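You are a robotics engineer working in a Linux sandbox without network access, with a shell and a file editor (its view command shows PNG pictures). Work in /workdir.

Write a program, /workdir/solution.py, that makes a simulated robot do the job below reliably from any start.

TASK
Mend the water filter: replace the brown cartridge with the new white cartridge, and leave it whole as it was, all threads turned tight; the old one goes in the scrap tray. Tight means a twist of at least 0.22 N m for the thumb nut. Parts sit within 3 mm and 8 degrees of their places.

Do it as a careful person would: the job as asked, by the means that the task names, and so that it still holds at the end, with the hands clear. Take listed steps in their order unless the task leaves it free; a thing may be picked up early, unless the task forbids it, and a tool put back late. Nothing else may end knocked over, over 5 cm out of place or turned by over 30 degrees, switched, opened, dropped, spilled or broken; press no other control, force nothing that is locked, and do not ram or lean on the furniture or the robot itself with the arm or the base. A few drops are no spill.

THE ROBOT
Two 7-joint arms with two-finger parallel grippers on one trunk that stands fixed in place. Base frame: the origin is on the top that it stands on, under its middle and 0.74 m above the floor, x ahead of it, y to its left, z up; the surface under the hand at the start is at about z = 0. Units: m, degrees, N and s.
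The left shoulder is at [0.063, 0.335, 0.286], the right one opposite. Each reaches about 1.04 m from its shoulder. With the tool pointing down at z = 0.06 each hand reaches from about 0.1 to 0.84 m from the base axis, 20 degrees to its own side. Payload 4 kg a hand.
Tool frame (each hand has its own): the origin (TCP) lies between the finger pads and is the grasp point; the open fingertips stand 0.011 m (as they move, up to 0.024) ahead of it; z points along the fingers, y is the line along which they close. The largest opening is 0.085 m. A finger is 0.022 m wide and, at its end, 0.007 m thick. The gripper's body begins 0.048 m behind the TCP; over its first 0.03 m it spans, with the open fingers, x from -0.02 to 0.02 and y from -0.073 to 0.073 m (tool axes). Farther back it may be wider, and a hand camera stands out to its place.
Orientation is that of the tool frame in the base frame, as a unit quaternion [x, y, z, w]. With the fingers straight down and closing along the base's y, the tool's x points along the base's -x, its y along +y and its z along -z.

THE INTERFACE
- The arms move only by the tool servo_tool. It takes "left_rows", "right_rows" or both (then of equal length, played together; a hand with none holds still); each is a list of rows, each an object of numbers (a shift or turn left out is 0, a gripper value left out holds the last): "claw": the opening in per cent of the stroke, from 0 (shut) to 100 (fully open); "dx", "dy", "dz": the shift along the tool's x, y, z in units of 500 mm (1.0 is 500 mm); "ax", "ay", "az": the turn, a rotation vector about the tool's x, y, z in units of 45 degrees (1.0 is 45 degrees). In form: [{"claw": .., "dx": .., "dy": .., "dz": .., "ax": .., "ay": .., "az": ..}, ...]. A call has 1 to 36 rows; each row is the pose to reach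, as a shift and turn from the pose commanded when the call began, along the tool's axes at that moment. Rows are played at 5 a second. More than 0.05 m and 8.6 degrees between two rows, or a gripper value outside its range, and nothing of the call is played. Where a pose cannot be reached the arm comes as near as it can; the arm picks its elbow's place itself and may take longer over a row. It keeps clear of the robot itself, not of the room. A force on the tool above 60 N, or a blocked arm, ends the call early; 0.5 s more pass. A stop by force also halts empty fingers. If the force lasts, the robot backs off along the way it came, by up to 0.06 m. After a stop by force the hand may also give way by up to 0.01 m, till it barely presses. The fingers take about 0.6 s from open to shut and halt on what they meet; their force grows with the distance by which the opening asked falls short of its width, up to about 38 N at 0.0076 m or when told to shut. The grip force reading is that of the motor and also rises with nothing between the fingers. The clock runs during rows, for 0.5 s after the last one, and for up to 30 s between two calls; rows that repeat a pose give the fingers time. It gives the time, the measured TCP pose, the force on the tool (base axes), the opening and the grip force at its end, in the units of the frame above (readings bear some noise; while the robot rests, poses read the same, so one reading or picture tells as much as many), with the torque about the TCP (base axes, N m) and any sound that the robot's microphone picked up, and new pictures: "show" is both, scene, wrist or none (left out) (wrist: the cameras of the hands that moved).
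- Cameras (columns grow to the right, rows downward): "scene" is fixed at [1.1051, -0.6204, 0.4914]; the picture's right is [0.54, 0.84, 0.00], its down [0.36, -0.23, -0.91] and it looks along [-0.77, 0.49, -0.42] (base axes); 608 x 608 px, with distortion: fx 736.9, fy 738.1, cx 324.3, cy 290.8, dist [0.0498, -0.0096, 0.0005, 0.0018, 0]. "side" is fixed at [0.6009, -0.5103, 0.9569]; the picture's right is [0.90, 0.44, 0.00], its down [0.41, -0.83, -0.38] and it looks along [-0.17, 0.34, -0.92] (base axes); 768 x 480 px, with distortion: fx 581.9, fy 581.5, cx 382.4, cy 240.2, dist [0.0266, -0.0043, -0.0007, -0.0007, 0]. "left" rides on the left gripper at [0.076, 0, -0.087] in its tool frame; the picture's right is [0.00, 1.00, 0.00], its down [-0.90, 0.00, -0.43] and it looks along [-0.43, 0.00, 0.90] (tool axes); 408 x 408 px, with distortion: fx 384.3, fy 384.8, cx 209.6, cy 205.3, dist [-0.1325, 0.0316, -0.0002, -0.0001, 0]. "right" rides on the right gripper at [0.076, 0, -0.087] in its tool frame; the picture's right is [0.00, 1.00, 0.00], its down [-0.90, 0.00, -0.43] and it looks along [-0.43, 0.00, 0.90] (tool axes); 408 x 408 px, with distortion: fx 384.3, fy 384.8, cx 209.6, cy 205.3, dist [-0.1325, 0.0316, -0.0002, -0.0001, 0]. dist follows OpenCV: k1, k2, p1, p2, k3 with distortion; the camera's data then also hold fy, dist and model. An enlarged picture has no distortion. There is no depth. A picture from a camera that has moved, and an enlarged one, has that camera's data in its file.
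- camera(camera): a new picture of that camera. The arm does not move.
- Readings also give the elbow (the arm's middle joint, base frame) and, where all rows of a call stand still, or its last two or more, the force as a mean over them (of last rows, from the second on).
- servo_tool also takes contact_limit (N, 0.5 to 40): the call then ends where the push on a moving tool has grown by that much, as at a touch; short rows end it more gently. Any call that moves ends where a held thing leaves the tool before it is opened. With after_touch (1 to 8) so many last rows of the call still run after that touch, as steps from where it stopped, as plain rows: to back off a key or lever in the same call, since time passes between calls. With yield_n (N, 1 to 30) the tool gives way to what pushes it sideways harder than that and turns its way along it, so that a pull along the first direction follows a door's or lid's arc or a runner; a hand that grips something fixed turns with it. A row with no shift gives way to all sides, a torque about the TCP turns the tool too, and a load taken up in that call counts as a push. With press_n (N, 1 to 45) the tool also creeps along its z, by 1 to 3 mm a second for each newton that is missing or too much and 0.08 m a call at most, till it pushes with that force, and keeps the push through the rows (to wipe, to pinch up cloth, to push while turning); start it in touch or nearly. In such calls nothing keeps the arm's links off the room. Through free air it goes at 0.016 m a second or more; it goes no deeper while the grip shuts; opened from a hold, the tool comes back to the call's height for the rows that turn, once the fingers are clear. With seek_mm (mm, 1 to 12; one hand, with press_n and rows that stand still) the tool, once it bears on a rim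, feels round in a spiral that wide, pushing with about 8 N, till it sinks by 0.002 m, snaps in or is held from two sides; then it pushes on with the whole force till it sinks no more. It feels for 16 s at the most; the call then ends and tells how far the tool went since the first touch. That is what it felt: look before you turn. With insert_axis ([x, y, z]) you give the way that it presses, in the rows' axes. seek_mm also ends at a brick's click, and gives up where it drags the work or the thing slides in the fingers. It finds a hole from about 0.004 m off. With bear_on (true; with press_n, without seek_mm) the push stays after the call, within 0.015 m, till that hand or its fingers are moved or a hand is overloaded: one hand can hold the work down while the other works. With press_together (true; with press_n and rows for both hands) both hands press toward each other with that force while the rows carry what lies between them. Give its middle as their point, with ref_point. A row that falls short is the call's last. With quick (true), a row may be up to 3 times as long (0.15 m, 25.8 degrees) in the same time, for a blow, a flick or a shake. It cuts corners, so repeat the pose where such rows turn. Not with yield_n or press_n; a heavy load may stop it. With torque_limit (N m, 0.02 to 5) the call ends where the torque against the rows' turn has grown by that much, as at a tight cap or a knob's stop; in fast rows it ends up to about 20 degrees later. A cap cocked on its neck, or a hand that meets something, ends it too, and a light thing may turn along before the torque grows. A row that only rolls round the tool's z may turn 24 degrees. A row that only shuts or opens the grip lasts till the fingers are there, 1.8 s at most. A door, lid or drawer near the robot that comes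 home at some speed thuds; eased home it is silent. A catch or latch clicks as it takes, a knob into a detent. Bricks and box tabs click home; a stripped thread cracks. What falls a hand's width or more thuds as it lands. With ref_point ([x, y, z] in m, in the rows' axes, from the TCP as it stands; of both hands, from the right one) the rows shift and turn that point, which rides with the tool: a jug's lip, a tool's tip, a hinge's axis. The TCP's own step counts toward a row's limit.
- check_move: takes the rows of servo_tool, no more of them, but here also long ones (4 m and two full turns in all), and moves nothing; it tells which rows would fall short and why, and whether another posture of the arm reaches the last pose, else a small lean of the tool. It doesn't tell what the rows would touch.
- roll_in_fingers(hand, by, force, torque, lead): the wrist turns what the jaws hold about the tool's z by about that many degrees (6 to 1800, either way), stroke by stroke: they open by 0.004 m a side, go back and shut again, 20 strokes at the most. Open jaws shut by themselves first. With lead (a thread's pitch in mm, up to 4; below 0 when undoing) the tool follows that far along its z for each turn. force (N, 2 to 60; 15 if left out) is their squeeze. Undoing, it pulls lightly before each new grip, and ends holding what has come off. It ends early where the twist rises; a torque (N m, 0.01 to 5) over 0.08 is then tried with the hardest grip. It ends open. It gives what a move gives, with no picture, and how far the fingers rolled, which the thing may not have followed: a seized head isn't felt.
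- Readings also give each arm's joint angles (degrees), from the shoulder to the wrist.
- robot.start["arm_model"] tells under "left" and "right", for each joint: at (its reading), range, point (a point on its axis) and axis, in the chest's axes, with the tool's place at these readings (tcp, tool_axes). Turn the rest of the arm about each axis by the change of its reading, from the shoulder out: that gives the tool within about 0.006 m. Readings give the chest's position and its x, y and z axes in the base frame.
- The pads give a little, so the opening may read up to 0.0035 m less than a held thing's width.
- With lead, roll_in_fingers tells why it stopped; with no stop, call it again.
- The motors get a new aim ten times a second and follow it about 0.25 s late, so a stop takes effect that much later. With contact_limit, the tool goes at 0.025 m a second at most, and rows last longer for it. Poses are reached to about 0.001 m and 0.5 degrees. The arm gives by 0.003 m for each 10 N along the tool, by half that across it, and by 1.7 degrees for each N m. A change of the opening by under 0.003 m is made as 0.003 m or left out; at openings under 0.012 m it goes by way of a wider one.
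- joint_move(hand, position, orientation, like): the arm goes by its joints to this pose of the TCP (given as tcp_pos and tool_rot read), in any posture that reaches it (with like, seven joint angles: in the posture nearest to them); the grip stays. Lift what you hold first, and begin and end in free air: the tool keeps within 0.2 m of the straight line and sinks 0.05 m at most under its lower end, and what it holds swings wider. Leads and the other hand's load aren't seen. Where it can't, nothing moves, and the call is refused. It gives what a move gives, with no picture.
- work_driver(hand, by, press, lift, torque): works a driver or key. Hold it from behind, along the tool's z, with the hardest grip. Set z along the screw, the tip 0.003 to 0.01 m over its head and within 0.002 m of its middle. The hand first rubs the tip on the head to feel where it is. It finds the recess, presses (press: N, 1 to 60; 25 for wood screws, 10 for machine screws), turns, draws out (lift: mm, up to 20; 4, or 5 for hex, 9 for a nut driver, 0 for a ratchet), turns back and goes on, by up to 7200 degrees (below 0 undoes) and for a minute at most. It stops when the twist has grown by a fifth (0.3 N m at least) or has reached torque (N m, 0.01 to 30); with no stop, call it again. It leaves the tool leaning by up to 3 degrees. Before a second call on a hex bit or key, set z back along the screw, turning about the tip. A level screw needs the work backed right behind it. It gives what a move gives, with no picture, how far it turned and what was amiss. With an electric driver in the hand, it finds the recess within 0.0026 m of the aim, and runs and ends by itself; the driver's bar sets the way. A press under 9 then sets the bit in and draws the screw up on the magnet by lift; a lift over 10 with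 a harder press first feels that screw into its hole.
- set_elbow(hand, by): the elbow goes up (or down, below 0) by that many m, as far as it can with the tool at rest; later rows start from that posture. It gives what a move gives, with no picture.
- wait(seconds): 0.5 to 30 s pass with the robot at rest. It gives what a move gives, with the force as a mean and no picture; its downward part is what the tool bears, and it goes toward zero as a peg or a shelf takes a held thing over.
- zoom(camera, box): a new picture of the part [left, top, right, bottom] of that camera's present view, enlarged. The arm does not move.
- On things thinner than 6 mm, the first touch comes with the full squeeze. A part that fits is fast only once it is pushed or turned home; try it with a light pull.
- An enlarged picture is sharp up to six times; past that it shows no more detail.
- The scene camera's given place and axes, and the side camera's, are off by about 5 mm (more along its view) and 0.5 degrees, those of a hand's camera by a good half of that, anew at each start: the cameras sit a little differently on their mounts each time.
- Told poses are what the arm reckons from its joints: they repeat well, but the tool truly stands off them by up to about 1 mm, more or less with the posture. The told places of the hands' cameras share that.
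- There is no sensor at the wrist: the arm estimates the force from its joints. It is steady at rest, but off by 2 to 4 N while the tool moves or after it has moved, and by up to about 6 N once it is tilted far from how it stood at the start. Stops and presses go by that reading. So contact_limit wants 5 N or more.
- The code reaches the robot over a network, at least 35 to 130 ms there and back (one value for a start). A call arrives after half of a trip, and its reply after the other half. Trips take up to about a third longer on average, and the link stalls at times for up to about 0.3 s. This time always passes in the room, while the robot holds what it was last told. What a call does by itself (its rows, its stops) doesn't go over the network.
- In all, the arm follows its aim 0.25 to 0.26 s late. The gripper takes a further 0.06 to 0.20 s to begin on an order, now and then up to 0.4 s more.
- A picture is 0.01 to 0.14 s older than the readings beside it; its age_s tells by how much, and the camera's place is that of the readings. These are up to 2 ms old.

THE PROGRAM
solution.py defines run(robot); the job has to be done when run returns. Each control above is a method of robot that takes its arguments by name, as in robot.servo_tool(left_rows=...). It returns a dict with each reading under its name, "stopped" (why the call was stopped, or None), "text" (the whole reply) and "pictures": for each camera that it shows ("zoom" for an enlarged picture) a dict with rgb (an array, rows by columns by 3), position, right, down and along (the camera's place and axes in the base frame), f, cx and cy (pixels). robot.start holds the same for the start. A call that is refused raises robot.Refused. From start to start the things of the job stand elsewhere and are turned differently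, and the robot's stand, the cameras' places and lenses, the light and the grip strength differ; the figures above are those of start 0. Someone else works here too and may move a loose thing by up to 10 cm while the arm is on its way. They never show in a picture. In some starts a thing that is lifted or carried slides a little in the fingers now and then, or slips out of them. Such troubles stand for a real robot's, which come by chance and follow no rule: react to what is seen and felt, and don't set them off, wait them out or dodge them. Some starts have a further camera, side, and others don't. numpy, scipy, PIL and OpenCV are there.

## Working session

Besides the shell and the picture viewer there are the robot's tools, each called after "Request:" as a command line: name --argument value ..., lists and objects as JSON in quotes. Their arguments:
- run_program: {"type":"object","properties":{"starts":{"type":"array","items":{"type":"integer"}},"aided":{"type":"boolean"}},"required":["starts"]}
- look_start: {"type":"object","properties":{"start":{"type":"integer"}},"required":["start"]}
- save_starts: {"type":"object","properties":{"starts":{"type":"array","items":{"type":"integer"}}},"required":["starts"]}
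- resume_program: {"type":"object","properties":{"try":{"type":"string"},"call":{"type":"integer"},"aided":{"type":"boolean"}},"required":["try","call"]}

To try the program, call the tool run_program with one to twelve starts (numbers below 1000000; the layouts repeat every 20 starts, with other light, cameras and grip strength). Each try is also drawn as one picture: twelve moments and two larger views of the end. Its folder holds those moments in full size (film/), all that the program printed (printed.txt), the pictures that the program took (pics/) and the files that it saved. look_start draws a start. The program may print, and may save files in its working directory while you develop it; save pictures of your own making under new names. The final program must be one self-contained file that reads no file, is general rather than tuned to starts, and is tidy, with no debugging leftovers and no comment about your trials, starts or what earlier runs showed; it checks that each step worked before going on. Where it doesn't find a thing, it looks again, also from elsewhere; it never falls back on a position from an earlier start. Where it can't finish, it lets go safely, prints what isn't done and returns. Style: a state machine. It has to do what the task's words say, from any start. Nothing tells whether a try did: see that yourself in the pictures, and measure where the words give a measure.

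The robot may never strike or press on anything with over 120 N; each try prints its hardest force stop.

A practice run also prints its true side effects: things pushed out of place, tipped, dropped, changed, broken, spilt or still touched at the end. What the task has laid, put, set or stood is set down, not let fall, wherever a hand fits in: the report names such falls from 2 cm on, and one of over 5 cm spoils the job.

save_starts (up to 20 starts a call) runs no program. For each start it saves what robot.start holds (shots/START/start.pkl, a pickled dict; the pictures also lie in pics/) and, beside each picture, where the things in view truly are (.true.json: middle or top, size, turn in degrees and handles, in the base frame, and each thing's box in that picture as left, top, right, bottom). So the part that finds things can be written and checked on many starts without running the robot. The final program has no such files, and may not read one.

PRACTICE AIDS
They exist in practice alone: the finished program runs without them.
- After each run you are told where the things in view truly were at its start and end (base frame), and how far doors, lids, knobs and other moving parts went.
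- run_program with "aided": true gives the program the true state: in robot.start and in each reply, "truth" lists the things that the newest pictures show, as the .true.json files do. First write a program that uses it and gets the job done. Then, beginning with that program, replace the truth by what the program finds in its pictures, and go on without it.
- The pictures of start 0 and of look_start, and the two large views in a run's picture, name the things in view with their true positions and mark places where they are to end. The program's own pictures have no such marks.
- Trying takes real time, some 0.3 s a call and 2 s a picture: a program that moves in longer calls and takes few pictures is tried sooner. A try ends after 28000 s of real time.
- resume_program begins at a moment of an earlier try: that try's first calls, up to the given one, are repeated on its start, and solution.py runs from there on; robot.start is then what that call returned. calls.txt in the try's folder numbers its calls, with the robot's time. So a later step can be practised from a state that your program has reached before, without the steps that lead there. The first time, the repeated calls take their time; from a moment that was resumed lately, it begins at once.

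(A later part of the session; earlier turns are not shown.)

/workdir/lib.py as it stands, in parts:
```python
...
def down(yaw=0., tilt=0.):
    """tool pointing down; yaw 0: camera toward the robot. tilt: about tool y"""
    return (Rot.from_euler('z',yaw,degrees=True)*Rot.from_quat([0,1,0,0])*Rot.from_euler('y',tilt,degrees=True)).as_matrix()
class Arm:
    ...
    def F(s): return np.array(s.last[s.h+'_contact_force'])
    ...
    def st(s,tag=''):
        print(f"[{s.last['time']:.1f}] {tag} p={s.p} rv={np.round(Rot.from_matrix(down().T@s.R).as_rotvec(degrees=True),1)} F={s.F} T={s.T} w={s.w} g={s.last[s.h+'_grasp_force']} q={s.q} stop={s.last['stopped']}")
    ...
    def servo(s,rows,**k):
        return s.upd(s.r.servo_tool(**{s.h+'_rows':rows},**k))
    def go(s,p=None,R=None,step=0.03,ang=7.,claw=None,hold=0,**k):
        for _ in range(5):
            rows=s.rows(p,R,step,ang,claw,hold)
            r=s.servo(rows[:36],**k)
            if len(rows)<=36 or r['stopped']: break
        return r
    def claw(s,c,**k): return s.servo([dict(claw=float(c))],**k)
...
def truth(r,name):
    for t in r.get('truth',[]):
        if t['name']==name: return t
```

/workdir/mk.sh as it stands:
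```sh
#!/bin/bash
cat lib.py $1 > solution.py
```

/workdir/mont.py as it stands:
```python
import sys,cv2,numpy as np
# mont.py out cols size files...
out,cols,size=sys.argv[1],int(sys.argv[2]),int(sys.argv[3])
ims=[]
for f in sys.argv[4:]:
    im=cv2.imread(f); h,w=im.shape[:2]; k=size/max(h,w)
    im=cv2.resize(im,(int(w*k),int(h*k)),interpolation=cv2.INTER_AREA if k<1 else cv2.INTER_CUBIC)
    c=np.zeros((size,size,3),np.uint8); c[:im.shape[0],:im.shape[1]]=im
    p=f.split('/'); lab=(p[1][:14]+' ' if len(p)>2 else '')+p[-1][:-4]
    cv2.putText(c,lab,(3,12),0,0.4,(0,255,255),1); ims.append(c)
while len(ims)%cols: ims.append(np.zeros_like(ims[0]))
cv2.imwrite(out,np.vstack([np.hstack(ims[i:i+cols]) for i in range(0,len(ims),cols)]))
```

View /workdir/pics/m.png

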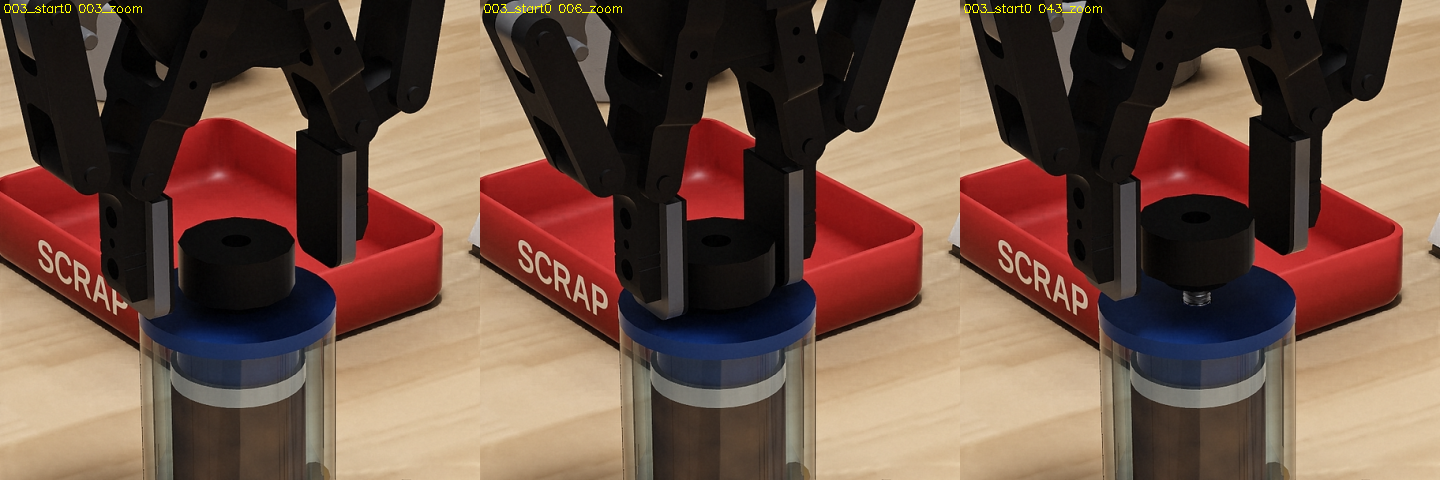

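```bash
cd /workdir; cat > e3.py <<'E'
def tr(r,*names):
    for n in names:
        t=truth(r,n)
        if t: print('     ',n,t['centre'],t['yaw'],t['tilt'])
def roll(a,deg,claw=None,**k):
    n=int(np.ceil(abs(deg)/23.))
    rows=[dict(az=-deg*i/n/45.) for i in range(1,n+1)]
    return a.servo(rows,**k)
def zoom_at(robot,cam,P,half):
    c=robot.start['pictures'][cam]
    d=np.array(P)-c['position']; z=d@c['along']
    u=c['cx']+c['f']*(d@c['right'])/z; v=c['cy']+c['f']*(d@c['down'])/z; h=half*c['f']/z
    return robot.zoom(camera=cam,box=[int(u-h),int(v-h),int(u+h),int(v+h)])
def run(robot):
    a=Arm(robot)
    c=np.array(truth(robot.start,'thumb nut')['centre'])*[1,1,0]
    a.go(c+[0,0,0.19],down(0),claw=60); a.st()
    a.go(c+[0,0,0.143],down(0),step=0.01); a.st()
    z=0.143
    for i in range(20):
        roll(a,-240 if i else -210); a.st('back')
        a.go(c+[0,0,z],down(-210)); a.st('align')
        a.claw(0); a.st('grip')
        if i==0:
            for j in range(4):
                a.servo([dict(az=-2/45.)]); a.st('  creep')
            roll(a,232)
        else: roll(a,240)
        a.st('turned'); z+=0.00125*240/360
        tr(robot.camera(camera='right'),'thumb nut','filter base')
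        if i>=10:
            a.servo([dict(dz=-0.002/0.5),dict(dz=-0.004/0.5)]); a.st('pull')
            if a.F[2]>-5: break
            a.servo([dict(dz=0.003/0.5)])
        a.claw(55)
    a.go(c+[0,0,0.19]); a.st()
    zoom_at(robot,'scene',c+[0,0,0.14],0.06)
    robot.camera(camera='right')
E
./mk.sh e3.py
```

```text
(no output)
```

Request:
run_program --starts '[2]' --aided true

```text
start 2: the program ran to its end; ended at 135 s after 75 calls; force stops 0; side effects: wf knob is still touched; picture: runs/004_start2/film.png
truly, at the start (base frame, m): filter base middle [0.428, -0.262, 0.065], turned 1.0 degrees; white cartridge middle [0.676, -0.173, 0.048], turned 83.0 degrees; sealing collar middle [0.432, -0.268, 0.105], turned 1.0 degrees; filter housing middle [0.432, -0.268, 0.07], turned 1.0 degrees; thumb nut middle [0.432, -0.268, 0.127], turned 1.0 degrees; brown cartridge middle [0.432, -0.268, 0.06], turned 1.0 degrees; scrap top [0.189, -0.187, 0.004], turned 27.0 degrees; filter leaflet middle [0.355, 0.061, 0.133], turned 0.0 degrees; small blue board middle [0.689, -0.133, 0.005], turned -2.0 degrees; drip hose middle [0.73, -0.025, 0.003]; drip hose middle [0.73, 0.028, 0.003]; hose connector middle [0.824, -0.008, 0.007], turned 89.0 degrees; hose connector middle [0.824, 0.011, 0.007], turned -89.0 degrees; hose connector middle [0.824, -0.042, 0.007], turned -89.0 degrees; hose connector middle [0.824, 0.045, 0.007], turned 89.0 degrees; teal shorts middle [0.424, 0.272, 0.031], its own corners (two of the hem, then the upper outer ends) [[0.391, 0.219, 0.001], [0.491, 0.18, 0.001], [0.493, 0.356, 0.001], [0.362, 0.299, 0.002]], the middle of its top edge [0.339, 0.357, 0.001], 20% lying open
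truly, at the end (base frame, m): filter base middle [0.427, -0.266, 0.065], turned -1.0 degrees; white cartridge middle [0.676, -0.173, 0.048], turned 83.0 degrees; sealing collar middle [0.43, -0.273, 0.105], turned -2.0 degrees; filter housing middle [0.431, -0.273, 0.07], turned -1.0 degrees; thumb nut middle [0.43, -0.272, 0.176], turned 173.0 degrees; brown cartridge middle [0.43, -0.273, 0.06], turned -2.0 degrees; scrap top [0.189, -0.187, 0.004], turned 27.0 degrees; filter leaflet middle [0.355, 0.061, 0.133], turned 0.0 degrees; scrap tray middle [0.189, -0.187, 0.015], turned 27.0 degrees; small blue board middle [0.689, -0.133, 0.005], turned -2.0 degrees; drip hose middle [0.73, -0.025, 0.003]; drip hose middle [0.73, 0.028, 0.003]; hose connector middle [0.824, -0.008, 0.007], turned 89.0 degrees; hose connector middle [0.824, 0.011, 0.007], turned -89.0 degrees; hose connector middle [0.824, -0.042, 0.007], turned -89.0 degrees; hose connector middle [0.824, 0.045, 0.007], turned 89.0 degrees
18 0.1 ] w=0.0472 g=1.6 q=[51.7, 85.3, 123.9, 117.4, -69.7, 117.4, -175.6] stop=None
[107.4] grip p=[ 0.429  -0.2744  0.1467] rv=[-1.9 -1.  67.4] F=[11.9  2.1  7. ] T=[ 0.58 -0.16  0.  ] w=0.0336 g=30.0 q=[51.6, 84.8, 124.0, 117.2, -70.1, 117.4, -175.8] stop=None
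[111.0] turned p=[ 0.4289 -0.272   0.1462] rv=[   1.9   -1.6 -172.1] F=[7.8 7.9 7.3] T=[-0.06  0.12 -0.1 ] w=0.0336 g=29.9 q=[-21.9, 26.0, -40.6, 114.3, 22.7, 46.1, -39.3] stop=None
      thumb nut [0.43, -0.272, 0.134] -134.0 1
      filter base [0.427, -0.266, 0.065] -1.0 1
[116.5] back p=[ 0.4249 -0.2751  0.1434] rv=[-1.2 -0.5 67.6] F=[1.5 0.8 2. ] T=[ 0.06 -0.02  0.03] w=0.0477 g=1.0 q=[51.6, 85.3, 123.9, 117.4, -69.6, 117.5, -175.6] stop=None
[117.3] align p=[ 0.4248 -0.2761  0.143 ] rv=[-1.5 -0.2 67.8] F=[4.9 4.1 0.1] T=[-0.07  0.06  0.09] w=0.0483 g=2.4 q=[51.4, 85.1, 123.7, 117.7, -69.6, 117.5, -175.5] stop=None
[119.0] grip p=[ 0.4283 -0.2759  0.1471] rv=[-2.2 -1.  67.7] F=[12.5  2.3  6.5] T=[ 0.44 -0.18 -0.11] w=0.0328 g=29.8 q=[51.3, 84.6, 124.0, 117.6, -70.0, 117.4, -175.5] stop=None
[122.7] turned p=[ 0.4269 -0.2716  0.1466] rv=[   1.9   -2.2 -172.1] F=[ 3.  10.6  7.7] T=[0.2  0.1  0.05] w=0.0328 g=29.6 q=[-22.7, 25.9, -41.0, 114.7, 22.1, 45.7, -38.6] stop=None
      thumb nut [0.43, -0.272, 0.135] 39.0 2
      filter base [0.427, -0.266, 0.065] -1.0 0
[127.8] back p=[ 0.425  -0.275   0.1443] rv=[-1.6 -0.7 67.7] F=[1.9 1.2 0.8] T=[0.04 0.15 0.  ] w=0.0472 g=1.4 q=[51.6, 85.3, 124.3, 117.9, -69.7, 117.6, -175.5] stop=None
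[128.6] align p=[ 0.4249 -0.2758  0.1442] rv=[-1.7 -0.5 68. ] F=[4.8 3.5 1. ] T=[0.   0.22 0.02] w=0.0477 g=2.6 q=[51.4, 85.2, 124.1, 117.8, -69.7, 117.7, -175.5] stop=None
[129.6] grip p=[ 0.4285 -0.2751  0.1476] rv=[-2.3 -1.  67.9] F=[12.5  4.1  7.6] T=[0.35 0.   0.04] w=0.0339 g=29.6 q=[51.3, 84.7, 124.3, 117.6, -70.1, 117.8, -175.7] stop=None
[133.1] turned p=[ 0.4281 -0.2729  0.1468] rv=[   2.1   -2.6 -171.3] F=[8.5 8.8 7.2] T=[ 0.29 -0.06  0.03] w=0.0336 g=30.0 q=[-22.7, 25.7, -40.6, 114.7, 21.6, 45.4, -38.6] stop=None
      thumb nut [0.429, -0.273, 0.135] 172.0 2
      filter base [0.426, -0.266, 0.065] -1.0 0
[134.2] pull p=[ 0.4263 -0.2741  0.1478] rv=[   1.9   -2.2 -171.3] F=[8.6 6.9 1.2] T=[0.17 0.1  0.  ] w=0.0336 g=30.3 q=[-22.8, 25.5, -40.6, 114.7, 21.5, 45.8, -38.5] stop=None
[135.2]  p=[ 0.4287 -0.2714  0.1888] rv=[   1.2   -1.5 -171.6] F=[ 0.6 -1.1 -1. ] T=[ 0.07  0.1  -0.01] w=0.0336 g=29.3 q=[-24.3, 22.0, -42.9, 110.0, 17.6, 53.6, -35.1] stop=None
```

```bash
cd /workdir; d=$(ls -d runs/* | tail -1); cut -c1-175 $d/printed.txt | sed 's/ g=.* q=\[.*, / q7=/' | awk 'NR<22 || NR>75'
```

```text
[3.2]  p=[ 0.4316 -0.2681  0.1897] rv=[ 0.   0.  -0.1] F=[-0.5 -1.1  2.2] T=[ 0.19 -0.13  0.02] w=0.0512 q7=-175.1] stop=None
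[4.8]  p=[ 0.4321 -0.2683  0.1435] rv=[ 0.   0.  -0.1] F=[ 0.5 -0.3  1.6] T=[0.12 0.1  0.14] w=0.0512 q7=-165.8] stop=None
[7.5] back p=[ 0.4321 -0.2684  0.1436] rv=[ 0.   0.1 64.3] F=[ 1.  -0.2  0.1] T=[ 0.03  0.22 -0.07] w=0.0512 q7=-175.2] stop=None
[8.3] align p=[ 0.4314 -0.2693  0.1434] rv=[-0.1 -0.1 64.7] F=[-0.3 -0.3  0.7] T=[0.02 0.05 0.09] w=0.0512 q7=-175.5] stop=None
[10.0] grip p=[ 0.4328 -0.2688  0.1438] rv=[-0.2 -0.1 64.7] F=[ 3.5 -1.1  0.7] T=[ 0.42 -0.3   0.12] w=0.0336 q7=-175.6] stop=No
[10.8]   creep p=[ 0.4325 -0.2685  0.1438] rv=[-0.2 -0.2 62.7] F=[7.4 1.1 0.4] T=[ 0.3   0.16 -0.16] w=0.0336 q7=-174.4] stop=No
[11.6]   creep p=[ 0.4325 -0.2684  0.1438] rv=[-0.2 -0.2 60.9] F=[4.7 1.9 1.3] T=[ 0.28  0.02 -0.17] w=0.0336 q7=-173.3] stop=No
[12.3]   creep p=[ 0.4326 -0.2684  0.1438] rv=[-0.2 -0.1 58.7] F=[4.8 2.9 0.3] T=[-0.01  0.23 -0.14] w=0.0336 q7=-171.9] stop=No
[13.1]   creep p=[ 0.4326 -0.2684  0.1438] rv=[-0.4 -0.2 56.6] F=[4.5 2.4 2.2] T=[-0.02  0.37 -0.04] w=0.0336 q7=-170.5] stop=No
[16.6] turned p=[ 0.4305 -0.2671  0.1447] rv=[  -0.    -0.  -175.4] F=[-0.5  2.4  4.1] T=[ 0.19  0.16 -0.09] w=0.0336 q7=-44.8] s
      thumb nut [0.432, -0.268, 0.128] -119.0 0
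      filter base [0.428, -0.262, 0.065] 2.0 0
[22.4] back p=[ 0.4313 -0.2686  0.1434] rv=[ 0.1  0.  64.6] F=[0.6 0.  0.4] T=[ 0.09  0.09 -0.03] w=0.0467 q7=-175.6] stop=None
[23.2] align p=[ 0.4302 -0.2696  0.1433] rv=[ 0.   0.1 65. ] F=[ 0.9 -0.5  1. ] T=[0.12 0.09 0.09] w=0.0467 q7=-175.7] stop=None
[24.9] grip p=[ 0.4324 -0.2686  0.1438] rv=[-0.4 -0.2 64.7] F=[6.5 2.9 0.5] T=[ 0.1   0.13 -0.05] w=0.0336 q7=-175.7] stop=None
[28.5] turned p=[ 0.4303 -0.2673  0.1444] rv=[  -0.    -0.2 -175.3] F=[-0.4  4.6  1.7] T=[ 0.1   0.05 -0.02] w=0.0336 q7=-38.9] s
      thumb nut [0.432, -0.268, 0.128] 122.0 0
      filter base [0.428, -0.262, 0.065] 2.0 0
[34.3] back p=[ 0.4306 -0.2708  0.1432] rv=[-0.2  0.1 64.8] F=[ 0.8 -1.   0.6] T=[0.12 0.11 0.01] w=0.0464 q7=-175.2] stop=None
[35.9] align p=[ 0.4292 -0.2717  0.1433] rv=[-0.2  0.1 65.3] F=[ 0.8 -0.2  1.4] T=[ 0.1   0.25 -0.02] w=0.0464 q7=-175.3] stop=No
[37.1] grip p=[ 0.4326 -0.2701  0.1445] rv=[-0.6 -0.4 65. ] F=[10.6  2.7  1. ] T=[ 0.   -0.06 -0.07] w=0.0336 q7=-175.6] stop=No
```

```bash
cd /workdir; python3 -c "
import pickle,numpy as np
for s in range(20):
    d=pickle.load(open(f'shots/{s}/start.pkl','rb'))
    c=d['pictures']['right']; sd=d['pictures'].get('side')
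    print(s,d['right_joint angles'],d['right_tool_rot'],d['left_tool_rot'],'f',c['f'],c['cx'],c['cy'],c['dist'][:2],np.round(sd['position'],2))
"; head -3 runs/004_start2/printed.txt | cut -c60-; python3 mont.py pics/m.png 2 480 $(ls runs/004_start2/pics/*.png | tail -2)
```

```text
0 [109.5, -32.6, 63.8, 101.8, 28.9, 93.4, 132.2] [-0.001, 1.0, 0.0, 0.0] [0.0, 1.0, 0.0, 0.0] f 384.3 209.6 205.3 [-0.1325  0.0316] [ 0.6  -0.51  0.96]
1 [109.6, -31.7, 63.7, 99.5, 28.3, 95.1, 133.1] [0.0, 1.0, 0.0, 0.0] [0.0, 1.0, 0.0, 0.0] f 384.3 209.6 205.3 [-0.1325  0.0316] [ 0.6  -0.49  0.94]
2 [-23.1, 10.9, 18.2, 83.4, -3.4, 86.3, -138.8] [-0.001, 1.0, 0.0, 0.001] [0.0, 1.0, -0.001, 0.001] f 384.3 209.6 205.3 [-0.1325  0.0316] [ 0.54 -0.63  1.32]
3 [108.4, -31.2, 62.4, 97.4, 27.5, 97.5, 134.1] [-0.002, 1.0, 0.0, -0.001] [0.0, 1.0, 0.0, 0.001] f 384.3 209.6 205.3 [-0.1325  0.0316] [ 0.47 -0.44  1.  ]
4 [124.0, -31.4, 74.4, 96.4, 30.1, 92.4, 129.3] [0.001, 1.0, 0.001, 0.001] [0.0, 1.0, -0.001, 0.0] f 384.3 209.6 205.3 [-0.1325  0.0316] [ 0.39 -0.05  1.01]
5 [-33.0, 16.6, -68.6, 83.1, 15.4, 90.6, 145.4] [0.001, 1.0, 0.001, 0.001] [0.0, 1.0, 0.0, 0.0] f 384.3 209.6 205.3 [-0.1325  0.0316] [ 0.59 -0.12  0.98]
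6 [114.8, -26.9, 72.0, 95.9, 25.5, 92.6, 136.5] [0.001, 1.0, 0.0, 0.001] [0.0, 1.0, 0.0, 0.001] f 384.3 209.6 205.3 [-0.1325  0.0316] [ 0.6  -0.58  1.3 ]
7 [118.2, -27.4, 73.3, 94.1, 26.3, 93.9, 135.0] [0.0, 1.0, 0.0, 0.001] [0.0, 1.0, 0.0, 0.0] f 384.3 209.6 205.3 [-0.1325  0.0316] [ 0.71 -0.59  1.28]
8 [3.5, 28.6, 44.5, 75.8, -19.7, 83.2, -140.0] [-0.003, 1.0, -0.001, 0.001] [0.0, 1.0, 0.0, 0.0] f 384.3 209.6 205.3 [-0.1325  0.0316] [ 0.7  -0.66  1.31]
9 [112.6, -30.5, 67.0, 98.6, 28.1, 94.0, 133.4] [-0.001, 1.0, -0.002, 0.0] [0.0, 1.0, 0.0, 0.0] f 384.3 209.6 205.3 [-0.1325  0.0316] [ 0.54 -0.41  1.02]
10 [114.8, -29.9, 72.1, 103.0, 28.3, 87.3, 133.4] [0.001, 1.0, 0.001, 0.0] [0.0, 1.0, 0.0, 0.0] f 384.3 209.6 205.3 [-0.1325  0.0316] [ 0.61 -0.13  1.01]
11 [36.3, 20.6, 63.4, 93.8, -18.7, 77.4, -150.2] [0.0, 1.0, 0.0, 0.0] [-0.001, 1.0, -0.001, 0.001] f 384.3 209.6 205.3 [-0.1325  0.0316] [ 0.69 -0.54  1.32]
12 [40.3, 11.5, 70.7, 91.1, -11.0, 85.1, -149.1] [0.0, 1.0, 0.0, 0.001] [0.0, 1.0, 0.0, 0.0] f 384.3 209.6 205.3 [-0.1325  0.0316] [ 0.57 -0.47  0.98]
13 [112.0, -30.8, 66.5, 98.9, 28.1, 94.0, 133.1] [0.001, 1.0, -0.001, 0.0] [0.0, 1.0, 0.001, 0.0] f 384.3 209.6 205.3 [-0.1325  0.0316] [ 0.21 -0.07  0.97]
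14 [26.4, 33.1, 64.0, 80.5, -29.5, 84.5, -143.4] [-0.001, 1.0, 0.0, 0.0] [0.001, 1.0, 0.001, 0.0] f 384.3 209.6 205.3 [-0.1325  0.0316] [ 0.69 -0.56  1.3 ]
15 [108.2, -31.2, 62.2, 97.6, 27.5, 97.3, 134.1] [-0.002, 1.0, 0.0, 0.0] [0.0, 1.0, 0.0, 0.0] f 384.3 209.6 205.3 [-0.1325  0.0316] [ 0.59 -0.38  0.98]
16 [27.0, 15.1, 61.5, 81.5, -13.3, 91.0, -146.6] [0.0, 1.0, -0.001, 0.001] [0.0, 1.0, -0.001, 0.0] f 384.3 209.6 205.3 [-0.1325  0.0316] [ 0.49 -0.09  1.  ]
17 [110.4, -30.3, 64.8, 96.9, 27.3, 96.2, 134.3] [0.0, 1.0, 0.001, 0.0] [0.0, 1.0, 0.0, 0.0] f 384.3 209.6 205.3 [-0.1325  0.0316] [ 0.55 -0.39  0.97]
18 [115.3, -40.7, 76.8, 101.0, 39.4, 90.0, 137.5] [0.001, 1.0, 0.0, 0.001] [0.0, 1.0, 0.0, 0.0] f 384.3 209.6 205.3 [-0.1325  0.0316] [ 0.46 -0.37  0.97]
19 [12.7, 22.8, 53.2, 78.5, -18.1, 87.4, -140.9] [-0.001, 1.0, -0.001, 0.001] [0.0, 1.0, 0.0, 0.0] f 384.3 209.6 205.3 [-0.1325  0.0316] [ 0.52 -0.39  1.03]
0.5 -1.1  2.2] T=[ 0.19 -0.13  0.02] w=0.0512 g=0.0 q=[36.1, 18.9, 34.8, 110.5, -13.1, 54.5, -175.1] stop=None
0.5 -0.3  1.6] T=[0.12 0.1  0.14] w=0.0512 g=0.0 q=[40.0, 25.2, 41.7, 114.7, -22.4, 48.1, -165.8] stop=None
F=[ 1.  -0.2  0.1] T=[ 0.03  0.22 -0.07] w=0.0512 g=0.0 q=[52.4, 85.6, 123.3, 115.1, -70.1, 117.6, -175.2] stop=None
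```

View /workdir/pics/m.png

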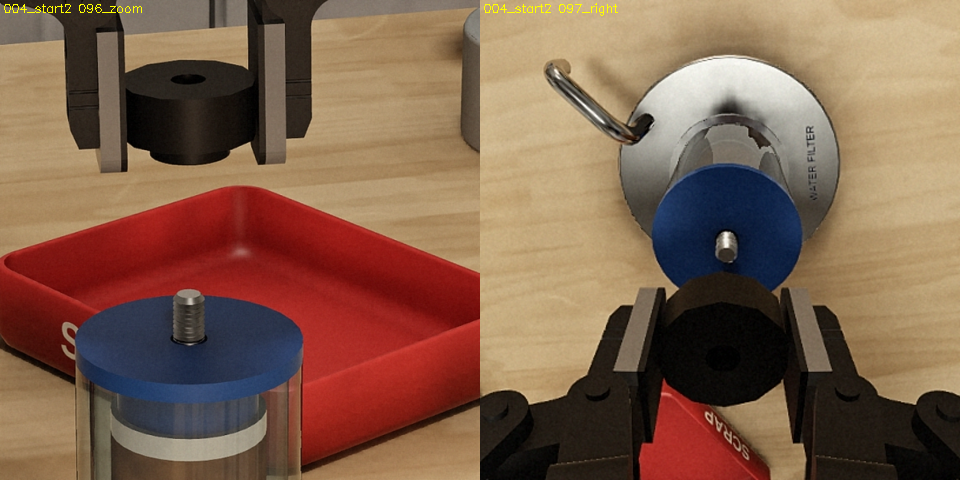

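```bash
cd /workdir; cat > lib.py <<'E'
import numpy as np, cv2, pickle
from scipy.spatial.transform import Rotation as Rot
SH=np.array([0.06,-0.33])
def azim(p): return np.degrees(np.arctan2(p[1]-SH[1],p[0]-SH[0]))
def down(yaw=0., tilt=0.):
    """tool down; yaw = direction in which the camera stands out; tilt leans the fingers toward that direction"""
    return (Rot.from_euler('z',yaw,degrees=True)*Rot.from_euler('y',-tilt,degrees=True)*Rot.from_quat([1,0,0,0])).as_matrix()
class Arm:
    def __init__(s,robot,hand='right'):
        s.r=robot; s.h=hand; s.last=robot.start; s.sync()
    def sync(s): s.cp=s.p; s.cR=s.R
    def upd(s,r): s.last=r; return r
    @property
    def p(s): return np.array(s.last[s.h+'_tcp_pos'])
    @property
    def R(s): return Rot.from_quat(s.last[s.h+'_tool_rot']).as_matrix()
    @property
    def F(s): return np.array(s.last[s.h+'_contact_force'])
    @property
    def T(s): return np.array(s.last[s.h+'_torque'])
    @property
    def w(s): return s.last[s.h+'_grip_width']
    @property
    def q(s): return s.last[s.h+'_joint angles']
    def st(s,tag='',q=False):
        e=np.round((s.p-s.cp)*1000,1); er=np.round(Rot.from_matrix(s.R@s.cR.T).as_rotvec(degrees=True),1)
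        print(f"[{s.last['time']:.0f}] {tag} z={s.p[2]} e={e.tolist()} er={er.tolist()} F={s.F.tolist()} Tz={s.T[2]} w={s.w}",np.round(s.q).astype(int).tolist() if q else '',s.last['stopped'] or '')
    def rows(s,p,R,step=0.03,ang=7.,claw=None,hold=0):
        d=s.cR.T@(p-s.cp); rv=Rot.from_matrix(s.cR.T@R).as_rotvec(degrees=True)
        n=int(min(36-hold,max(1,np.ceil(np.linalg.norm(d)/step),np.ceil(np.linalg.norm(rv)/ang))))
        out=[]
        for i in list(range(1,n+1))+[n]*hold:
            a=d*i/n/0.5; b=rv*i/n/45
            row=dict(dx=a[0],dy=a[1],dz=a[2],ax=b[0],ay=b[1],az=b[2])
            if claw is not None: row['claw']=claw
            out.append({k:float(v) for k,v in row.items()})
        return out
    def servo(s,rows,**k):
        r=s.upd(s.r.servo_tool(**{s.h+'_rows':rows},**k))
        if r['stopped'] or 'press_n' in k: s.sync()
        else:
            l=rows[-1]; g=lambda *n: np.array([l.get(x,0.) for x in n])
            s.cp=s.cp+s.cR@g('dx','dy','dz')*0.5
            s.cR=s.cR@Rot.from_rotvec(g('ax','ay','az')*45,degrees=True).as_matrix()
        return r
    def go(s,p=None,R=None,step=0.03,ang=7.,claw=None,hold=0,**k):
        p=s.cp if p is None else np.array(p,float); R=s.cR if R is None else R
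        return s.servo(s.rows(p,R,step,ang,claw,hold),**k)
    def settle(s):
        p,R=s.cp,s.cR
        s.sync(); s.go(p,R,hold=1)
    def roll(s,deg,rate=23.,**k):
        n=int(np.ceil(abs(deg)/rate))
        return s.servo([dict(az=-deg*i/n/45.) for i in range(1,n+1)],**k)
    def jmove(s,p,R):
        az=azim(p); yaw=np.degrees(np.arctan2(R[1,0],R[0,0]))
        s.upd(s.r.joint_move(hand=s.h,position=list(map(float,p)),orientation=Rot.from_matrix(R).as_quat().tolist(),like=[az,20,0,90,0,60,(yaw-az+180)%360-180])); s.sync()
    def claw(s,c,**k): return s.servo([dict(claw=float(c))],**k)
    def pic(s,cam=None): return s.r.camera(camera=cam or s.h)
def truth(r,name):
    for t in r.get('truth',[]):
        if t['name']==name: return t
def tr(r,*names):
    print('      ',[(n[:9],t['centre'],t['yaw'],t['tilt']) for n in names for t in [truth(r,n)] if t])
def zoom_at(robot,cam,P,half):
    c=robot.start['pictures'][cam]
    d=np.array(P)-c['position']; z=d@c['along']
    u=c['cx']+c['f']*(d@c['right'])/z; v=c['cy']+c['f']*(d@c['down'])/z; h=half*c['f']/z
    return robot.zoom(camera=cam,box=[int(u-h),int(v-h),int(u+h),int(v+h)])
LOG=[]
def snap(a,tag,P=None,half=0.045):
    """wrist picture (zoomed on P), logged with the tool pose"""
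    if P is None: r=a.r.camera(camera='right'); pic=r['pictures']['right']
    else:
        d=a.R.T@(np.array(P)-a.p)-[0.076,0,-0.087]
        z=d@[-0.43,0,0.903]; u=209.6+384*d[1]/z; v=205.3+384*(d@[-0.903,0,-0.43])/z; h=min(203,half*384/z)
        u=np.clip(u,h,408-h); v=np.clip(v,h,408-h)
        r=a.r.zoom(camera='right',box=[int(u-h),int(v-h),int(u+h),int(v+h)]); pic=r['pictures']['zoom']
    LOG.append(dict(tag=tag,pic=dict(pic),p=a.p,R=a.R,w=a.w,truth=r.get('truth')))
    pickle.dump(LOG,open('log.pkl','wb'))
    return r
E
cat > e4.py <<'E'
def run(robot):
    l=Arm(robot,'left'); a=Arm(robot)
    l.go(l.p+[0,0,0.06]); l.go([0.45,0.3,0.42],step=0.045)
    a.last=l.last
    a.jmove([0.45,-0.2,0.42],down(15,25)); a.st('survey',1); snap(a,'survey')
    a.go([0.7,-0.17,0.38],down(15,30),step=0.045); a.st('survey',1); r=snap(a,'survey')
    W=truth(r,'white cartridge')
    a.go([0.35,-0.2,0.38],down(15,5),step=0.045); a.st('survey',1); r=snap(a,'survey')
    tray=np.array(truth(r,'scrap tray')['centre'])*[1,1,0]
    c=np.array(truth(robot.start,'thumb nut')['centre'])*[1,1,0]
    az=azim(c); Z=np.array([0,0,1.])
    a.go(c+0.25*Z,down(az)); a.st('over',1); snap(a,'cap',c+0.117*Z)
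    a.go(c+0.18*Z,down(az)); a.st('over',1); snap(a,'cap',c+0.117*Z)
    a.roll(110); a.st('over',1); snap(a,'cap',c+0.117*Z)
    a.roll(-220); a.st('over',1); snap(a,'cap',c+0.117*Z)
    a.go(c+0.143*Z,step=0.01,claw=55); a.settle(); a.st('at',1); snap(a,'cap',c+0.117*Z)
    for i in range(16):
        a.claw(0); 
        if i<3: a.st('grip')
        a.roll(220); a.st('turned',i%4==0)
        if i>=9:
            p=a.cp.copy()
            a.go(p+0.003*Z,hold=2); a.st('pull')
            if a.F[2]>-4: break
            a.go(p)
        a.claw(55); a.roll(-220); a.go(a.cp+0.00125*220/360*Z)
    tr(a.pic(),'thumb nut','filter base')
    a.go(c+0.19*Z,step=0.01); a.roll(-110); snap(a,'nut held',a.p,0.035); snap(a,'rod',c+0.125*Z,0.035)
    spots=[c+[-0.09,-0.13,0],c+[0.01,-0.16,0],c+[0.11,-0.13,0]]
    def put(P,z,name):
        a.go([P[0],P[1],a.cp[2]]); a.go(P+(z+0.012)*Z); a.st('above')
        a.go(P+(z-0.006)*Z,step=0.002,contact_limit=6); a.st('touch '+name)
        a.claw(100*(a.w+0.02)/0.085); a.go(P+(z+0.06)*Z); r=snap(a,name+' parked',P+(z-0.01)*Z,0.05); tr(r,name,'filter base'); a.go(P+0.2*Z)
    put(spots[0],0.027,'thumb nut')
    for name,zg,zb,zl,w,P in [('filter housing',0.113,0.022,0.24,0.058,spots[2]),('sealing collar',0.123,0.098,0.17,0.036,spots[1]),('brown cartridge',0.096,0.022,0.22,0.04,tray+0.004*Z)]:
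        a.go(c+0.2*Z,down(az),claw=100*(w+0.022)/0.085); a.go(c+0.17*Z); snap(a,name+' on',c+0.11*Z,0.05)
        a.go(c+zg*Z,step=0.012); a.settle(); a.claw(0); a.st('grip '+name)
        for dz in (0.003,0.006,0.012): a.go(c+(zg+dz)*Z,step=0.002); a.st('  lift')
        a.go(c+zl*Z,step=0.012); a.st('up'); r=snap(a,name+' held',a.p-0.02*Z,0.06); tr(r,name,'filter base')
        zoom_at(robot,'scene',c+0.15*Z,0.08)
        put(P,zg-zb,name)
    a.go(c+0.2*Z,down(az)); a.go(c+0.17*Z);snap(a,'bare',c+0.11*Z,0.05); zoom_at(robot,'scene',c+0.06*Z,0.08)
    w=np.array(W['centre']); a.go(c+0.2*Z); a.go([w[0],w[1],0.2]); a.go(w+0.09*Z); snap(a,'white',w,0.06); a.st('white',1)
E
./mk.sh e4.py
```

```text
(no output)
```

Request:
run_program --starts '[4]' --aided true

```text
start 4: the program ran to its end; ended at 209 s after 144 calls; force stops 0; side effects: none; picture: runs/005_start4/film.png
truly, at the start (base frame, m): filter base middle [0.445, -0.122, 0.065], turned -17.0 degrees; white cartridge middle [0.73, -0.152, 0.048], turned -139.0 degrees; sealing collar middle [0.447, -0.129, 0.105], turned -17.0 degrees; filter housing middle [0.447, -0.129, 0.07], turned -17.0 degrees; thumb nut middle [0.447, -0.129, 0.127], turned -17.0 degrees; brown cartridge middle [0.447, -0.129, 0.06], turned -17.0 degrees; scrap top [0.198, -0.145, 0.004], turned -1.0 degrees; filter leaflet middle [0.43, 0.115, 0.133], turned 0.0 degrees; scrap tray middle [0.198, -0.145, 0.015], turned -1.0 degrees; teal shorts middle [0.424, 0.322, 0.031], its own corners (two of the hem, then the upper outer ends) [[0.391, 0.269, 0.001], [0.491, 0.23, 0.001], [0.493, 0.406, 0.001], [0.362, 0.349, 0.002]], the middle of its top edge [0.339, 0.407, 0.001], 20% lying open
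truly, at the end (base frame, m): filter base middle [0.445, -0.122, 0.065], turned -17.0 degrees; white cartridge middle [0.73, -0.152, 0.048], turned -139.0 degrees; sealing collar middle [0.457, -0.289, 0.007], turned -17.0 degrees; filter housing middle [0.556, -0.259, 0.048], turned -17.0 degrees; thumb nut middle [0.356, -0.261, 0.01], turned -86.0 degrees; brown cartridge middle [0.198, -0.145, 0.042], turned -18.0 degrees; scrap top [0.198, -0.145, 0.004], turned -1.0 degrees; small blue board middle [0.674, -0.117, 0.005], turned 10.0 degrees; drip hose middle [0.73, 0.025, 0.003]; hose connector middle [0.824, 0.008, 0.007], turned -89.0 degrees; hose connector middle [0.824, 0.042, 0.007], turned 89.0 degrees; drip hose middle [0.73, 0.078, 0.003]; hose connector middle [0.824, 0.061, 0.007], turned -89.0 degrees; hose connector middle [0.824, 0.095, 0.007], turned 89.0 degrees; filter leaflet middle [0.43, 0.115, 0.133], turned 0.0 degrees; teal shorts middle [0.424, 0.322, 0.031], its own corners (two of the hem, then the upper outer ends) [[0.391, 0.269, 0.001], [0.491, 0.23, 0.001], [0.493, 0.406, 0.001], [0.362, 0.349, 0.002]], the middle of its top edge [0.339, 0.407, 0.001], 20% lying open
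 the commanded pose now lies on the row's line, as far along as the tool got
       [('filter ho', [0.556, -0.259, 0.048], -17.0, 0), ('filter ba', [0.445, -0.122, 0.065], -17.0, 0)]
[164] grip sealing collar z=0.1228 e=[-0.1, -0.5, -0.2] er=[0.2, 0.1, 0.1] F=[-0.8, -0.1, 0.2] Tz=0.1 w=0.0348  
[165]   lift z=0.1264 e=[-0.3, -0.3, 0.4] er=[0.2, 0.1, 0.1] F=[-0.7, -0.4, -1.2] Tz=-0.02 w=0.0348  
[166]   lift z=0.1296 e=[0.0, 0.2, 0.6] er=[0.2, 0.2, 0.1] F=[-0.4, -0.2, -1.3] Tz=-0.01 w=0.0348  
[168]   lift z=0.1357 e=[0.0, 0.3, 0.7] er=[0.2, 0.1, 0.1] F=[-1.8, -0.4, -0.1] Tz=0.07 w=0.0348  
[169] up z=0.1704 e=[-0.4, -0.3, 0.4] er=[0.2, 0.1, 0.1] F=[-0.8, -0.8, 0.7] Tz=0.09 w=0.0348  
       [('sealing c', [0.447, -0.129, 0.153], -17.0, 0), ('filter ba', [0.445, -0.122, 0.065], -17.0, 0)]
[172] above z=0.0368 e=[0.3, -0.7, -0.2] er=[0.1, 0.0, 0.1] F=[-0.2, 1.0, -0.3] Tz=0.11 w=0.0348  
[175] touch sealing collar z=0.0247 e=[0.0, 0.0, 0.0] er=[0.0, 0.0, 0.0] F=[-0.3, 0.4, 0.8] Tz=-0.06 w=0.0348  stopped in row 9 (right hand): the force on the tool changed by as much as was asked; the commanded pose now lies on the row's line, as far along as the tool got
       [('sealing c', [0.457, -0.289, 0.007], -17.0, 0), ('filter ba', [0.445, -0.122, 0.065], -17.0, 0)]
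[186] grip brown cartridge z=0.0966 e=[0.6, 0.2, 0.6] er=[0.1, 0.2, -0.0] F=[-0.4, 0.3, 1.2] Tz=0.0 w=0.0384  
[187]   lift z=0.0992 e=[-0.1, -0.3, 0.2] er=[0.1, 0.2, -0.0] F=[-0.4, -0.1, -0.9] Tz=0.07 w=0.0384  
[188]   lift z=0.1022 e=[-0.1, -0.2, 0.2] er=[0.1, 0.2, -0.0] F=[-0.4, -0.2, -0.8] Tz=-0.04 w=0.0384  
[189]   lift z=0.1086 e=[0.2, -0.3, 0.6] er=[0.1, 0.2, -0.0] F=[-0.2, -0.4, -1.3] Tz=0.02 w=0.0384  
[191] up z=0.2213 e=[0.3, 0.0, 1.3] er=[0.2, 0.1, -0.0] F=[-0.5, -0.7, -1.7] Tz=-0.03 w=0.0384  
       [('brown car', [0.447, -0.129, 0.185], -17.0, 0), ('filter ba', [0.445, -0.122, 0.065], -17.0, 0)]
[195] above z=0.0903 e=[0.5, -0.1, 0.3] er=[0.2, 0.2, -0.0] F=[0.2, 0.5, -0.5] Tz=0.17 w=0.0384  
[198] touch brown cartridge z=0.0783 e=[0.0, 0.0, 0.0] er=[0.0, 0.0, 0.0] F=[-0.7, 0.6, 1.7] Tz=0.02 w=0.0384  stopped in row 8 (right hand): the force on the tool changed by as much as was asked; the commanded pose now lies on the row's line, as far along as the tool got
       [('brown car', [0.198, -0.145, 0.042], -18.0, 0), ('filter ba', [0.445, -0.122, 0.065], -17.0, 0)]
[209] white z=0.1395 e=[-0.1, 0.5, 1.5] er=[-0.2, -0.2, 0.1] F=[-0.2, -0.3, 0.0] Tz=0.04 w=0.0592 [15, 64, 1, 29, 0, 86, 13]
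```

```bash
cd /workdir; d=$(ls -d runs/* | tail -1); cat $d/printed.txt | sed 's/, /,/g' | head -n -12
```

```text
[11] survey z=0.42 e=[0.0,0.0,0.0] er=[0.0,0.0,0.0] F=[-0.8,-0.9,-0.8] Tz=0.1 w=0.0852 [12,-4,-7,95,1,64,-4] 
[13] survey z=0.38 e=[0.5,-0.1,0.0] er=[-0.2,0.2,0.2] F=[-0.6,-0.2,0.1] Tz=0.1 w=0.0852 [8,28,-11,65,6,58,-3] 
[15] survey z=0.38 e=[-0.3,-0.2,0.0] er=[0.1,-0.2,-0.2] F=[0.4,-0.4,-0.2] Tz=0.03 w=0.0852 [10,-3,-14,96,0,82,-9] 
[17] over z=0.249 e=[-0.1,0.1,-1.0] er=[-0.2,0.1,-0.0] F=[-1.2,0.2,0.0] Tz=0.1 w=0.0852 [16,22,-17,92,7,68,-6] 
[18] over z=0.1797 e=[-0.2,-0.4,-0.3] er=[-0.1,-0.0,-0.0] F=[-0.9,-0.3,1.5] Tz=0.07 w=0.0852 [16,26,-16,99,8,56,-8] 
[20] over z=0.1801 e=[-0.2,-0.4,0.1] er=[0.0,0.0,0.1] F=[-0.4,0.1,-0.2] Tz=0.02 w=0.0852 [-16,64,-95,98,63,91,54] 
[24] over z=0.1799 e=[-0.1,-0.4,-0.1] er=[0.1,0.1,-0.2] F=[-0.9,0.4,0.9] Tz=-0.01 w=0.0852 [70,40,70,101,-40,69,-71] 
[28] at z=0.1428 e=[-0.1,-0.4,-0.2] er=[0.1,0.1,0.4] F=[0.6,-0.1,0.9] Tz=0.02 w=0.0472 [69,42,67,104,-43,64,-68] 
[29] grip z=0.1431 e=[0.6,-0.2,0.1] er=[0.1,-0.1,0.4] F=[2.3,-1.5,1.0] Tz=-0.02 w=0.0336  
[33] turned z=0.1436 e=[-0.5,1.5,0.6] er=[0.1,-0.3,0.2] F=[-0.1,2.0,2.5] Tz=-0.09 w=0.0336 [-14,53,-76,101,54,72,61] 
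[40] grip z=0.1433 e=[0.4,-0.5,-0.5] er=[-0.1,-0.3,0.3] F=[2.8,1.2,0.1] Tz=0.02 w=0.0328  
[43] turned z=0.1443 e=[-1.0,1.8,0.5] er=[0.1,-0.4,0.2] F=[-2.1,2.6,1.1] Tz=0.04 w=0.0328  
[50] grip z=0.1449 e=[0.6,0.0,0.4] er=[-0.2,-0.0,0.1] F=[2.3,0.5,1.7] Tz=-0.02 w=0.0336  
[53] turned z=0.1456 e=[-0.4,1.6,1.1] er=[0.2,-0.4,-0.0] F=[0.8,3.6,1.9] Tz=-0.01 w=0.0336  
[64] turned z=0.1458 e=[-0.5,1.4,0.5] er=[0.1,-0.1,0.2] F=[-1.4,1.1,2.2] Tz=0.14 w=0.0336  
[74] turned z=0.1469 e=[-0.6,1.3,0.8] er=[0.0,-0.3,0.1] F=[-0.7,2.1,1.8] Tz=0.02 w=0.0328 [-14,52,-76,101,54,72,61] 
[84] turned z=0.1479 e=[-0.1,1.0,1.1] er=[-0.1,-0.5,0.1] F=[0.6,1.6,1.8] Tz=-0.1 w=0.0336  
[94] turned z=0.1489 e=[-0.2,0.9,1.3] er=[0.1,-0.3,0.1] F=[1.0,2.1,1.4] Tz=0.01 w=0.0336  
[103] turned z=0.1497 e=[-0.1,1.0,1.4] er=[-0.0,-0.4,0.4] F=[-0.9,0.9,1.5] Tz=-0.01 w=0.0328  
[113] turned z=0.1499 e=[-0.5,1.0,0.8] er=[0.0,-0.3,0.4] F=[-1.2,3.1,1.5] Tz=-0.04 w=0.0336 [-14,52,-76,101,54,72,62] 
[122] turned z=0.1513 e=[-0.1,0.6,1.4] er=[-0.2,-0.2,0.4] F=[0.3,1.3,2.4] Tz=-0.05 w=0.0336  
[123] pull z=0.1518 e=[-0.4,0.7,-1.1] er=[-0.2,-0.2,0.2] F=[1.7,2.6,-0.3] Tz=-0.06 w=0.0336  
       [('thumb nut',[0.447,-0.129,0.135],23.0,1),('filter ba',[0.445,-0.122,0.065],-17.0,0)]
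[130] above z=0.0393 e=[-0.6,-0.7,0.3] er=[-0.3,-0.3,0.2] F=[0.2,0.1,1.2] Tz=-0.01 w=0.0336  
[133] touch thumb nut z=0.0267 e=[0.0,0.0,0.0] er=[0.0,0.0,0.0] F=[0.2,0.6,1.5] Tz=0.06 w=0.0336  stopped in row 10 (right hand): the force on the tool changed by as much as was asked; the commanded pose now lies on the row's line,as far along as the tool got
       [('thumb nut',[0.356,-0.261,0.01],-86.0,0),('filter ba',[0.445,-0.122,0.065],-17.0,0)]
[143] grip filter housing z=0.1131 e=[-0.4,0.0,0.1] er=[0.1,0.0,-0.3] F=[-0.1,-1.3,0.5] Tz=0.04 w=0.058  
[144]   lift z=0.1158 e=[-0.6,-0.3,-0.2] er=[0.1,0.0,-0.3] F=[-0.3,-0.5,-1.0] Tz=0.01 w=0.058  
[145]   lift z=0.1188 e=[-0.9,-0.2,-0.2] er=[0.1,0.0,-0.3] F=[-0.1,-0.4,-1.3] Tz=0.04 w=0.058  
[146]   lift z=0.1251 e=[-0.6,-0.1,0.1] er=[0.1,0.0,-0.3] F=[-0.2,0.0,-1.4] Tz=-0.07 w=0.058  
[149] up z=0.2406 e=[-0.3,-0.1,0.6] er=[0.1,0.0,-0.3] F=[-1.3,0.0,-0.9] Tz=-0.07 w=0.058  
       [('filter ho',[0.447,-0.129,0.197],-17.0,0),('filter ba',[0.445,-0.122,0.065],-17.0,0)]
[152] above z=0.1026 e=[-0.4,0.1,-0.4] er=[0.0,-0.0,-0.3] F=[-0.9,0.0,-0.6] Tz=-0.04 w=0.058  
[154] touch filter housing z=0.091 e=[0.0,0.0,0.0] er=[0.0,0.0,0.0] F=[-0.8,0.4,0.8] Tz=0.03 w=0.058  stopped in row 9 (right hand): the force on the tool changed by as much as was asked; the commanded pose now lies on the row's line,as far along as the tool got
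       [('filter ho',[0.556,-0.259,0.048],-17.0,0),('filter ba',[0.445,-0.122,0.065],-17.0,0)]
[164] grip sealing collar z=0.1228 e=[-0.1,-0.5,-0.2] er=[0.2,0.1,0.1] F=[-0.8,-0.1,0.2] Tz=0.1 w=0.0348  
[165]   lift z=0.1264 e=[-0.3,-0.3,0.4] er=[0.2,0.1,0.1] F=[-0.7,-0.4,-1.2] Tz=-0.02 w=0.0348  
[166]   lift z=0.1296 e=[0.0,0.2,0.6] er=[0.2,0.2,0.1] F=[-0.4,-0.2,-1.3] Tz=-0.01 w=0.0348  
[168]   lift z=0.1357 e=[0.0,0.3,0.7] er=[0.2,0.1,0.1] F=[-1.8,-0.4,-0.1] Tz=0.07 w=0.0348  
[169] up z=0.1704 e=[-0.4,-0.3,0.4] er=[0.2,0.1,0.1] F=[-0.8,-0.8,0.7] Tz=0.09 w=0.0348  
       [('sealing c',[0.447,-0.129,0.153],-17.0,0),('filter ba',[0.445,-0.122,0.065],-17.0,0)]
[172] above z=0.0368 e=[0.3,-0.7,-0.2] er=[0.1,0.0,0.1] F=[-0.2,1.0,-0.3] Tz=0.11 w=0.0348  
```

```bash
cd /workdir; d=runs/005_start4; ls $d $d/pics | grep -v json | tr '\n' ' '; python3 mont.py pics/m.png 5 330 $(ls $d/pics/*.png | grep -v /000_)
```

```text
runs/005_start4: calls.txt film film.png log.pkl pics printed.txt solution.py  runs/005_start4/pics: 000_left.png 000_right.png 000_scene.png 000_side.png 005_right.png 007_right.png 009_right.png 012_zoom.png 014_zoom.png 016_zoom.png 019_zoom.png 022_zoom.png 087_right.png 090_zoom.png 091_zoom.png 098_zoom.png 103_zoom.png 112_zoom.png 113_zoom.png 120_zoom.png 124_zoom.png 133_zoom.png 134_zoom.png 141_zoom.png 145_zoom.png 154_zoom.png 155_zoom.png 162_zoom.png 167_zoom.png 168_zoom.png 172_zoom.png 
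```

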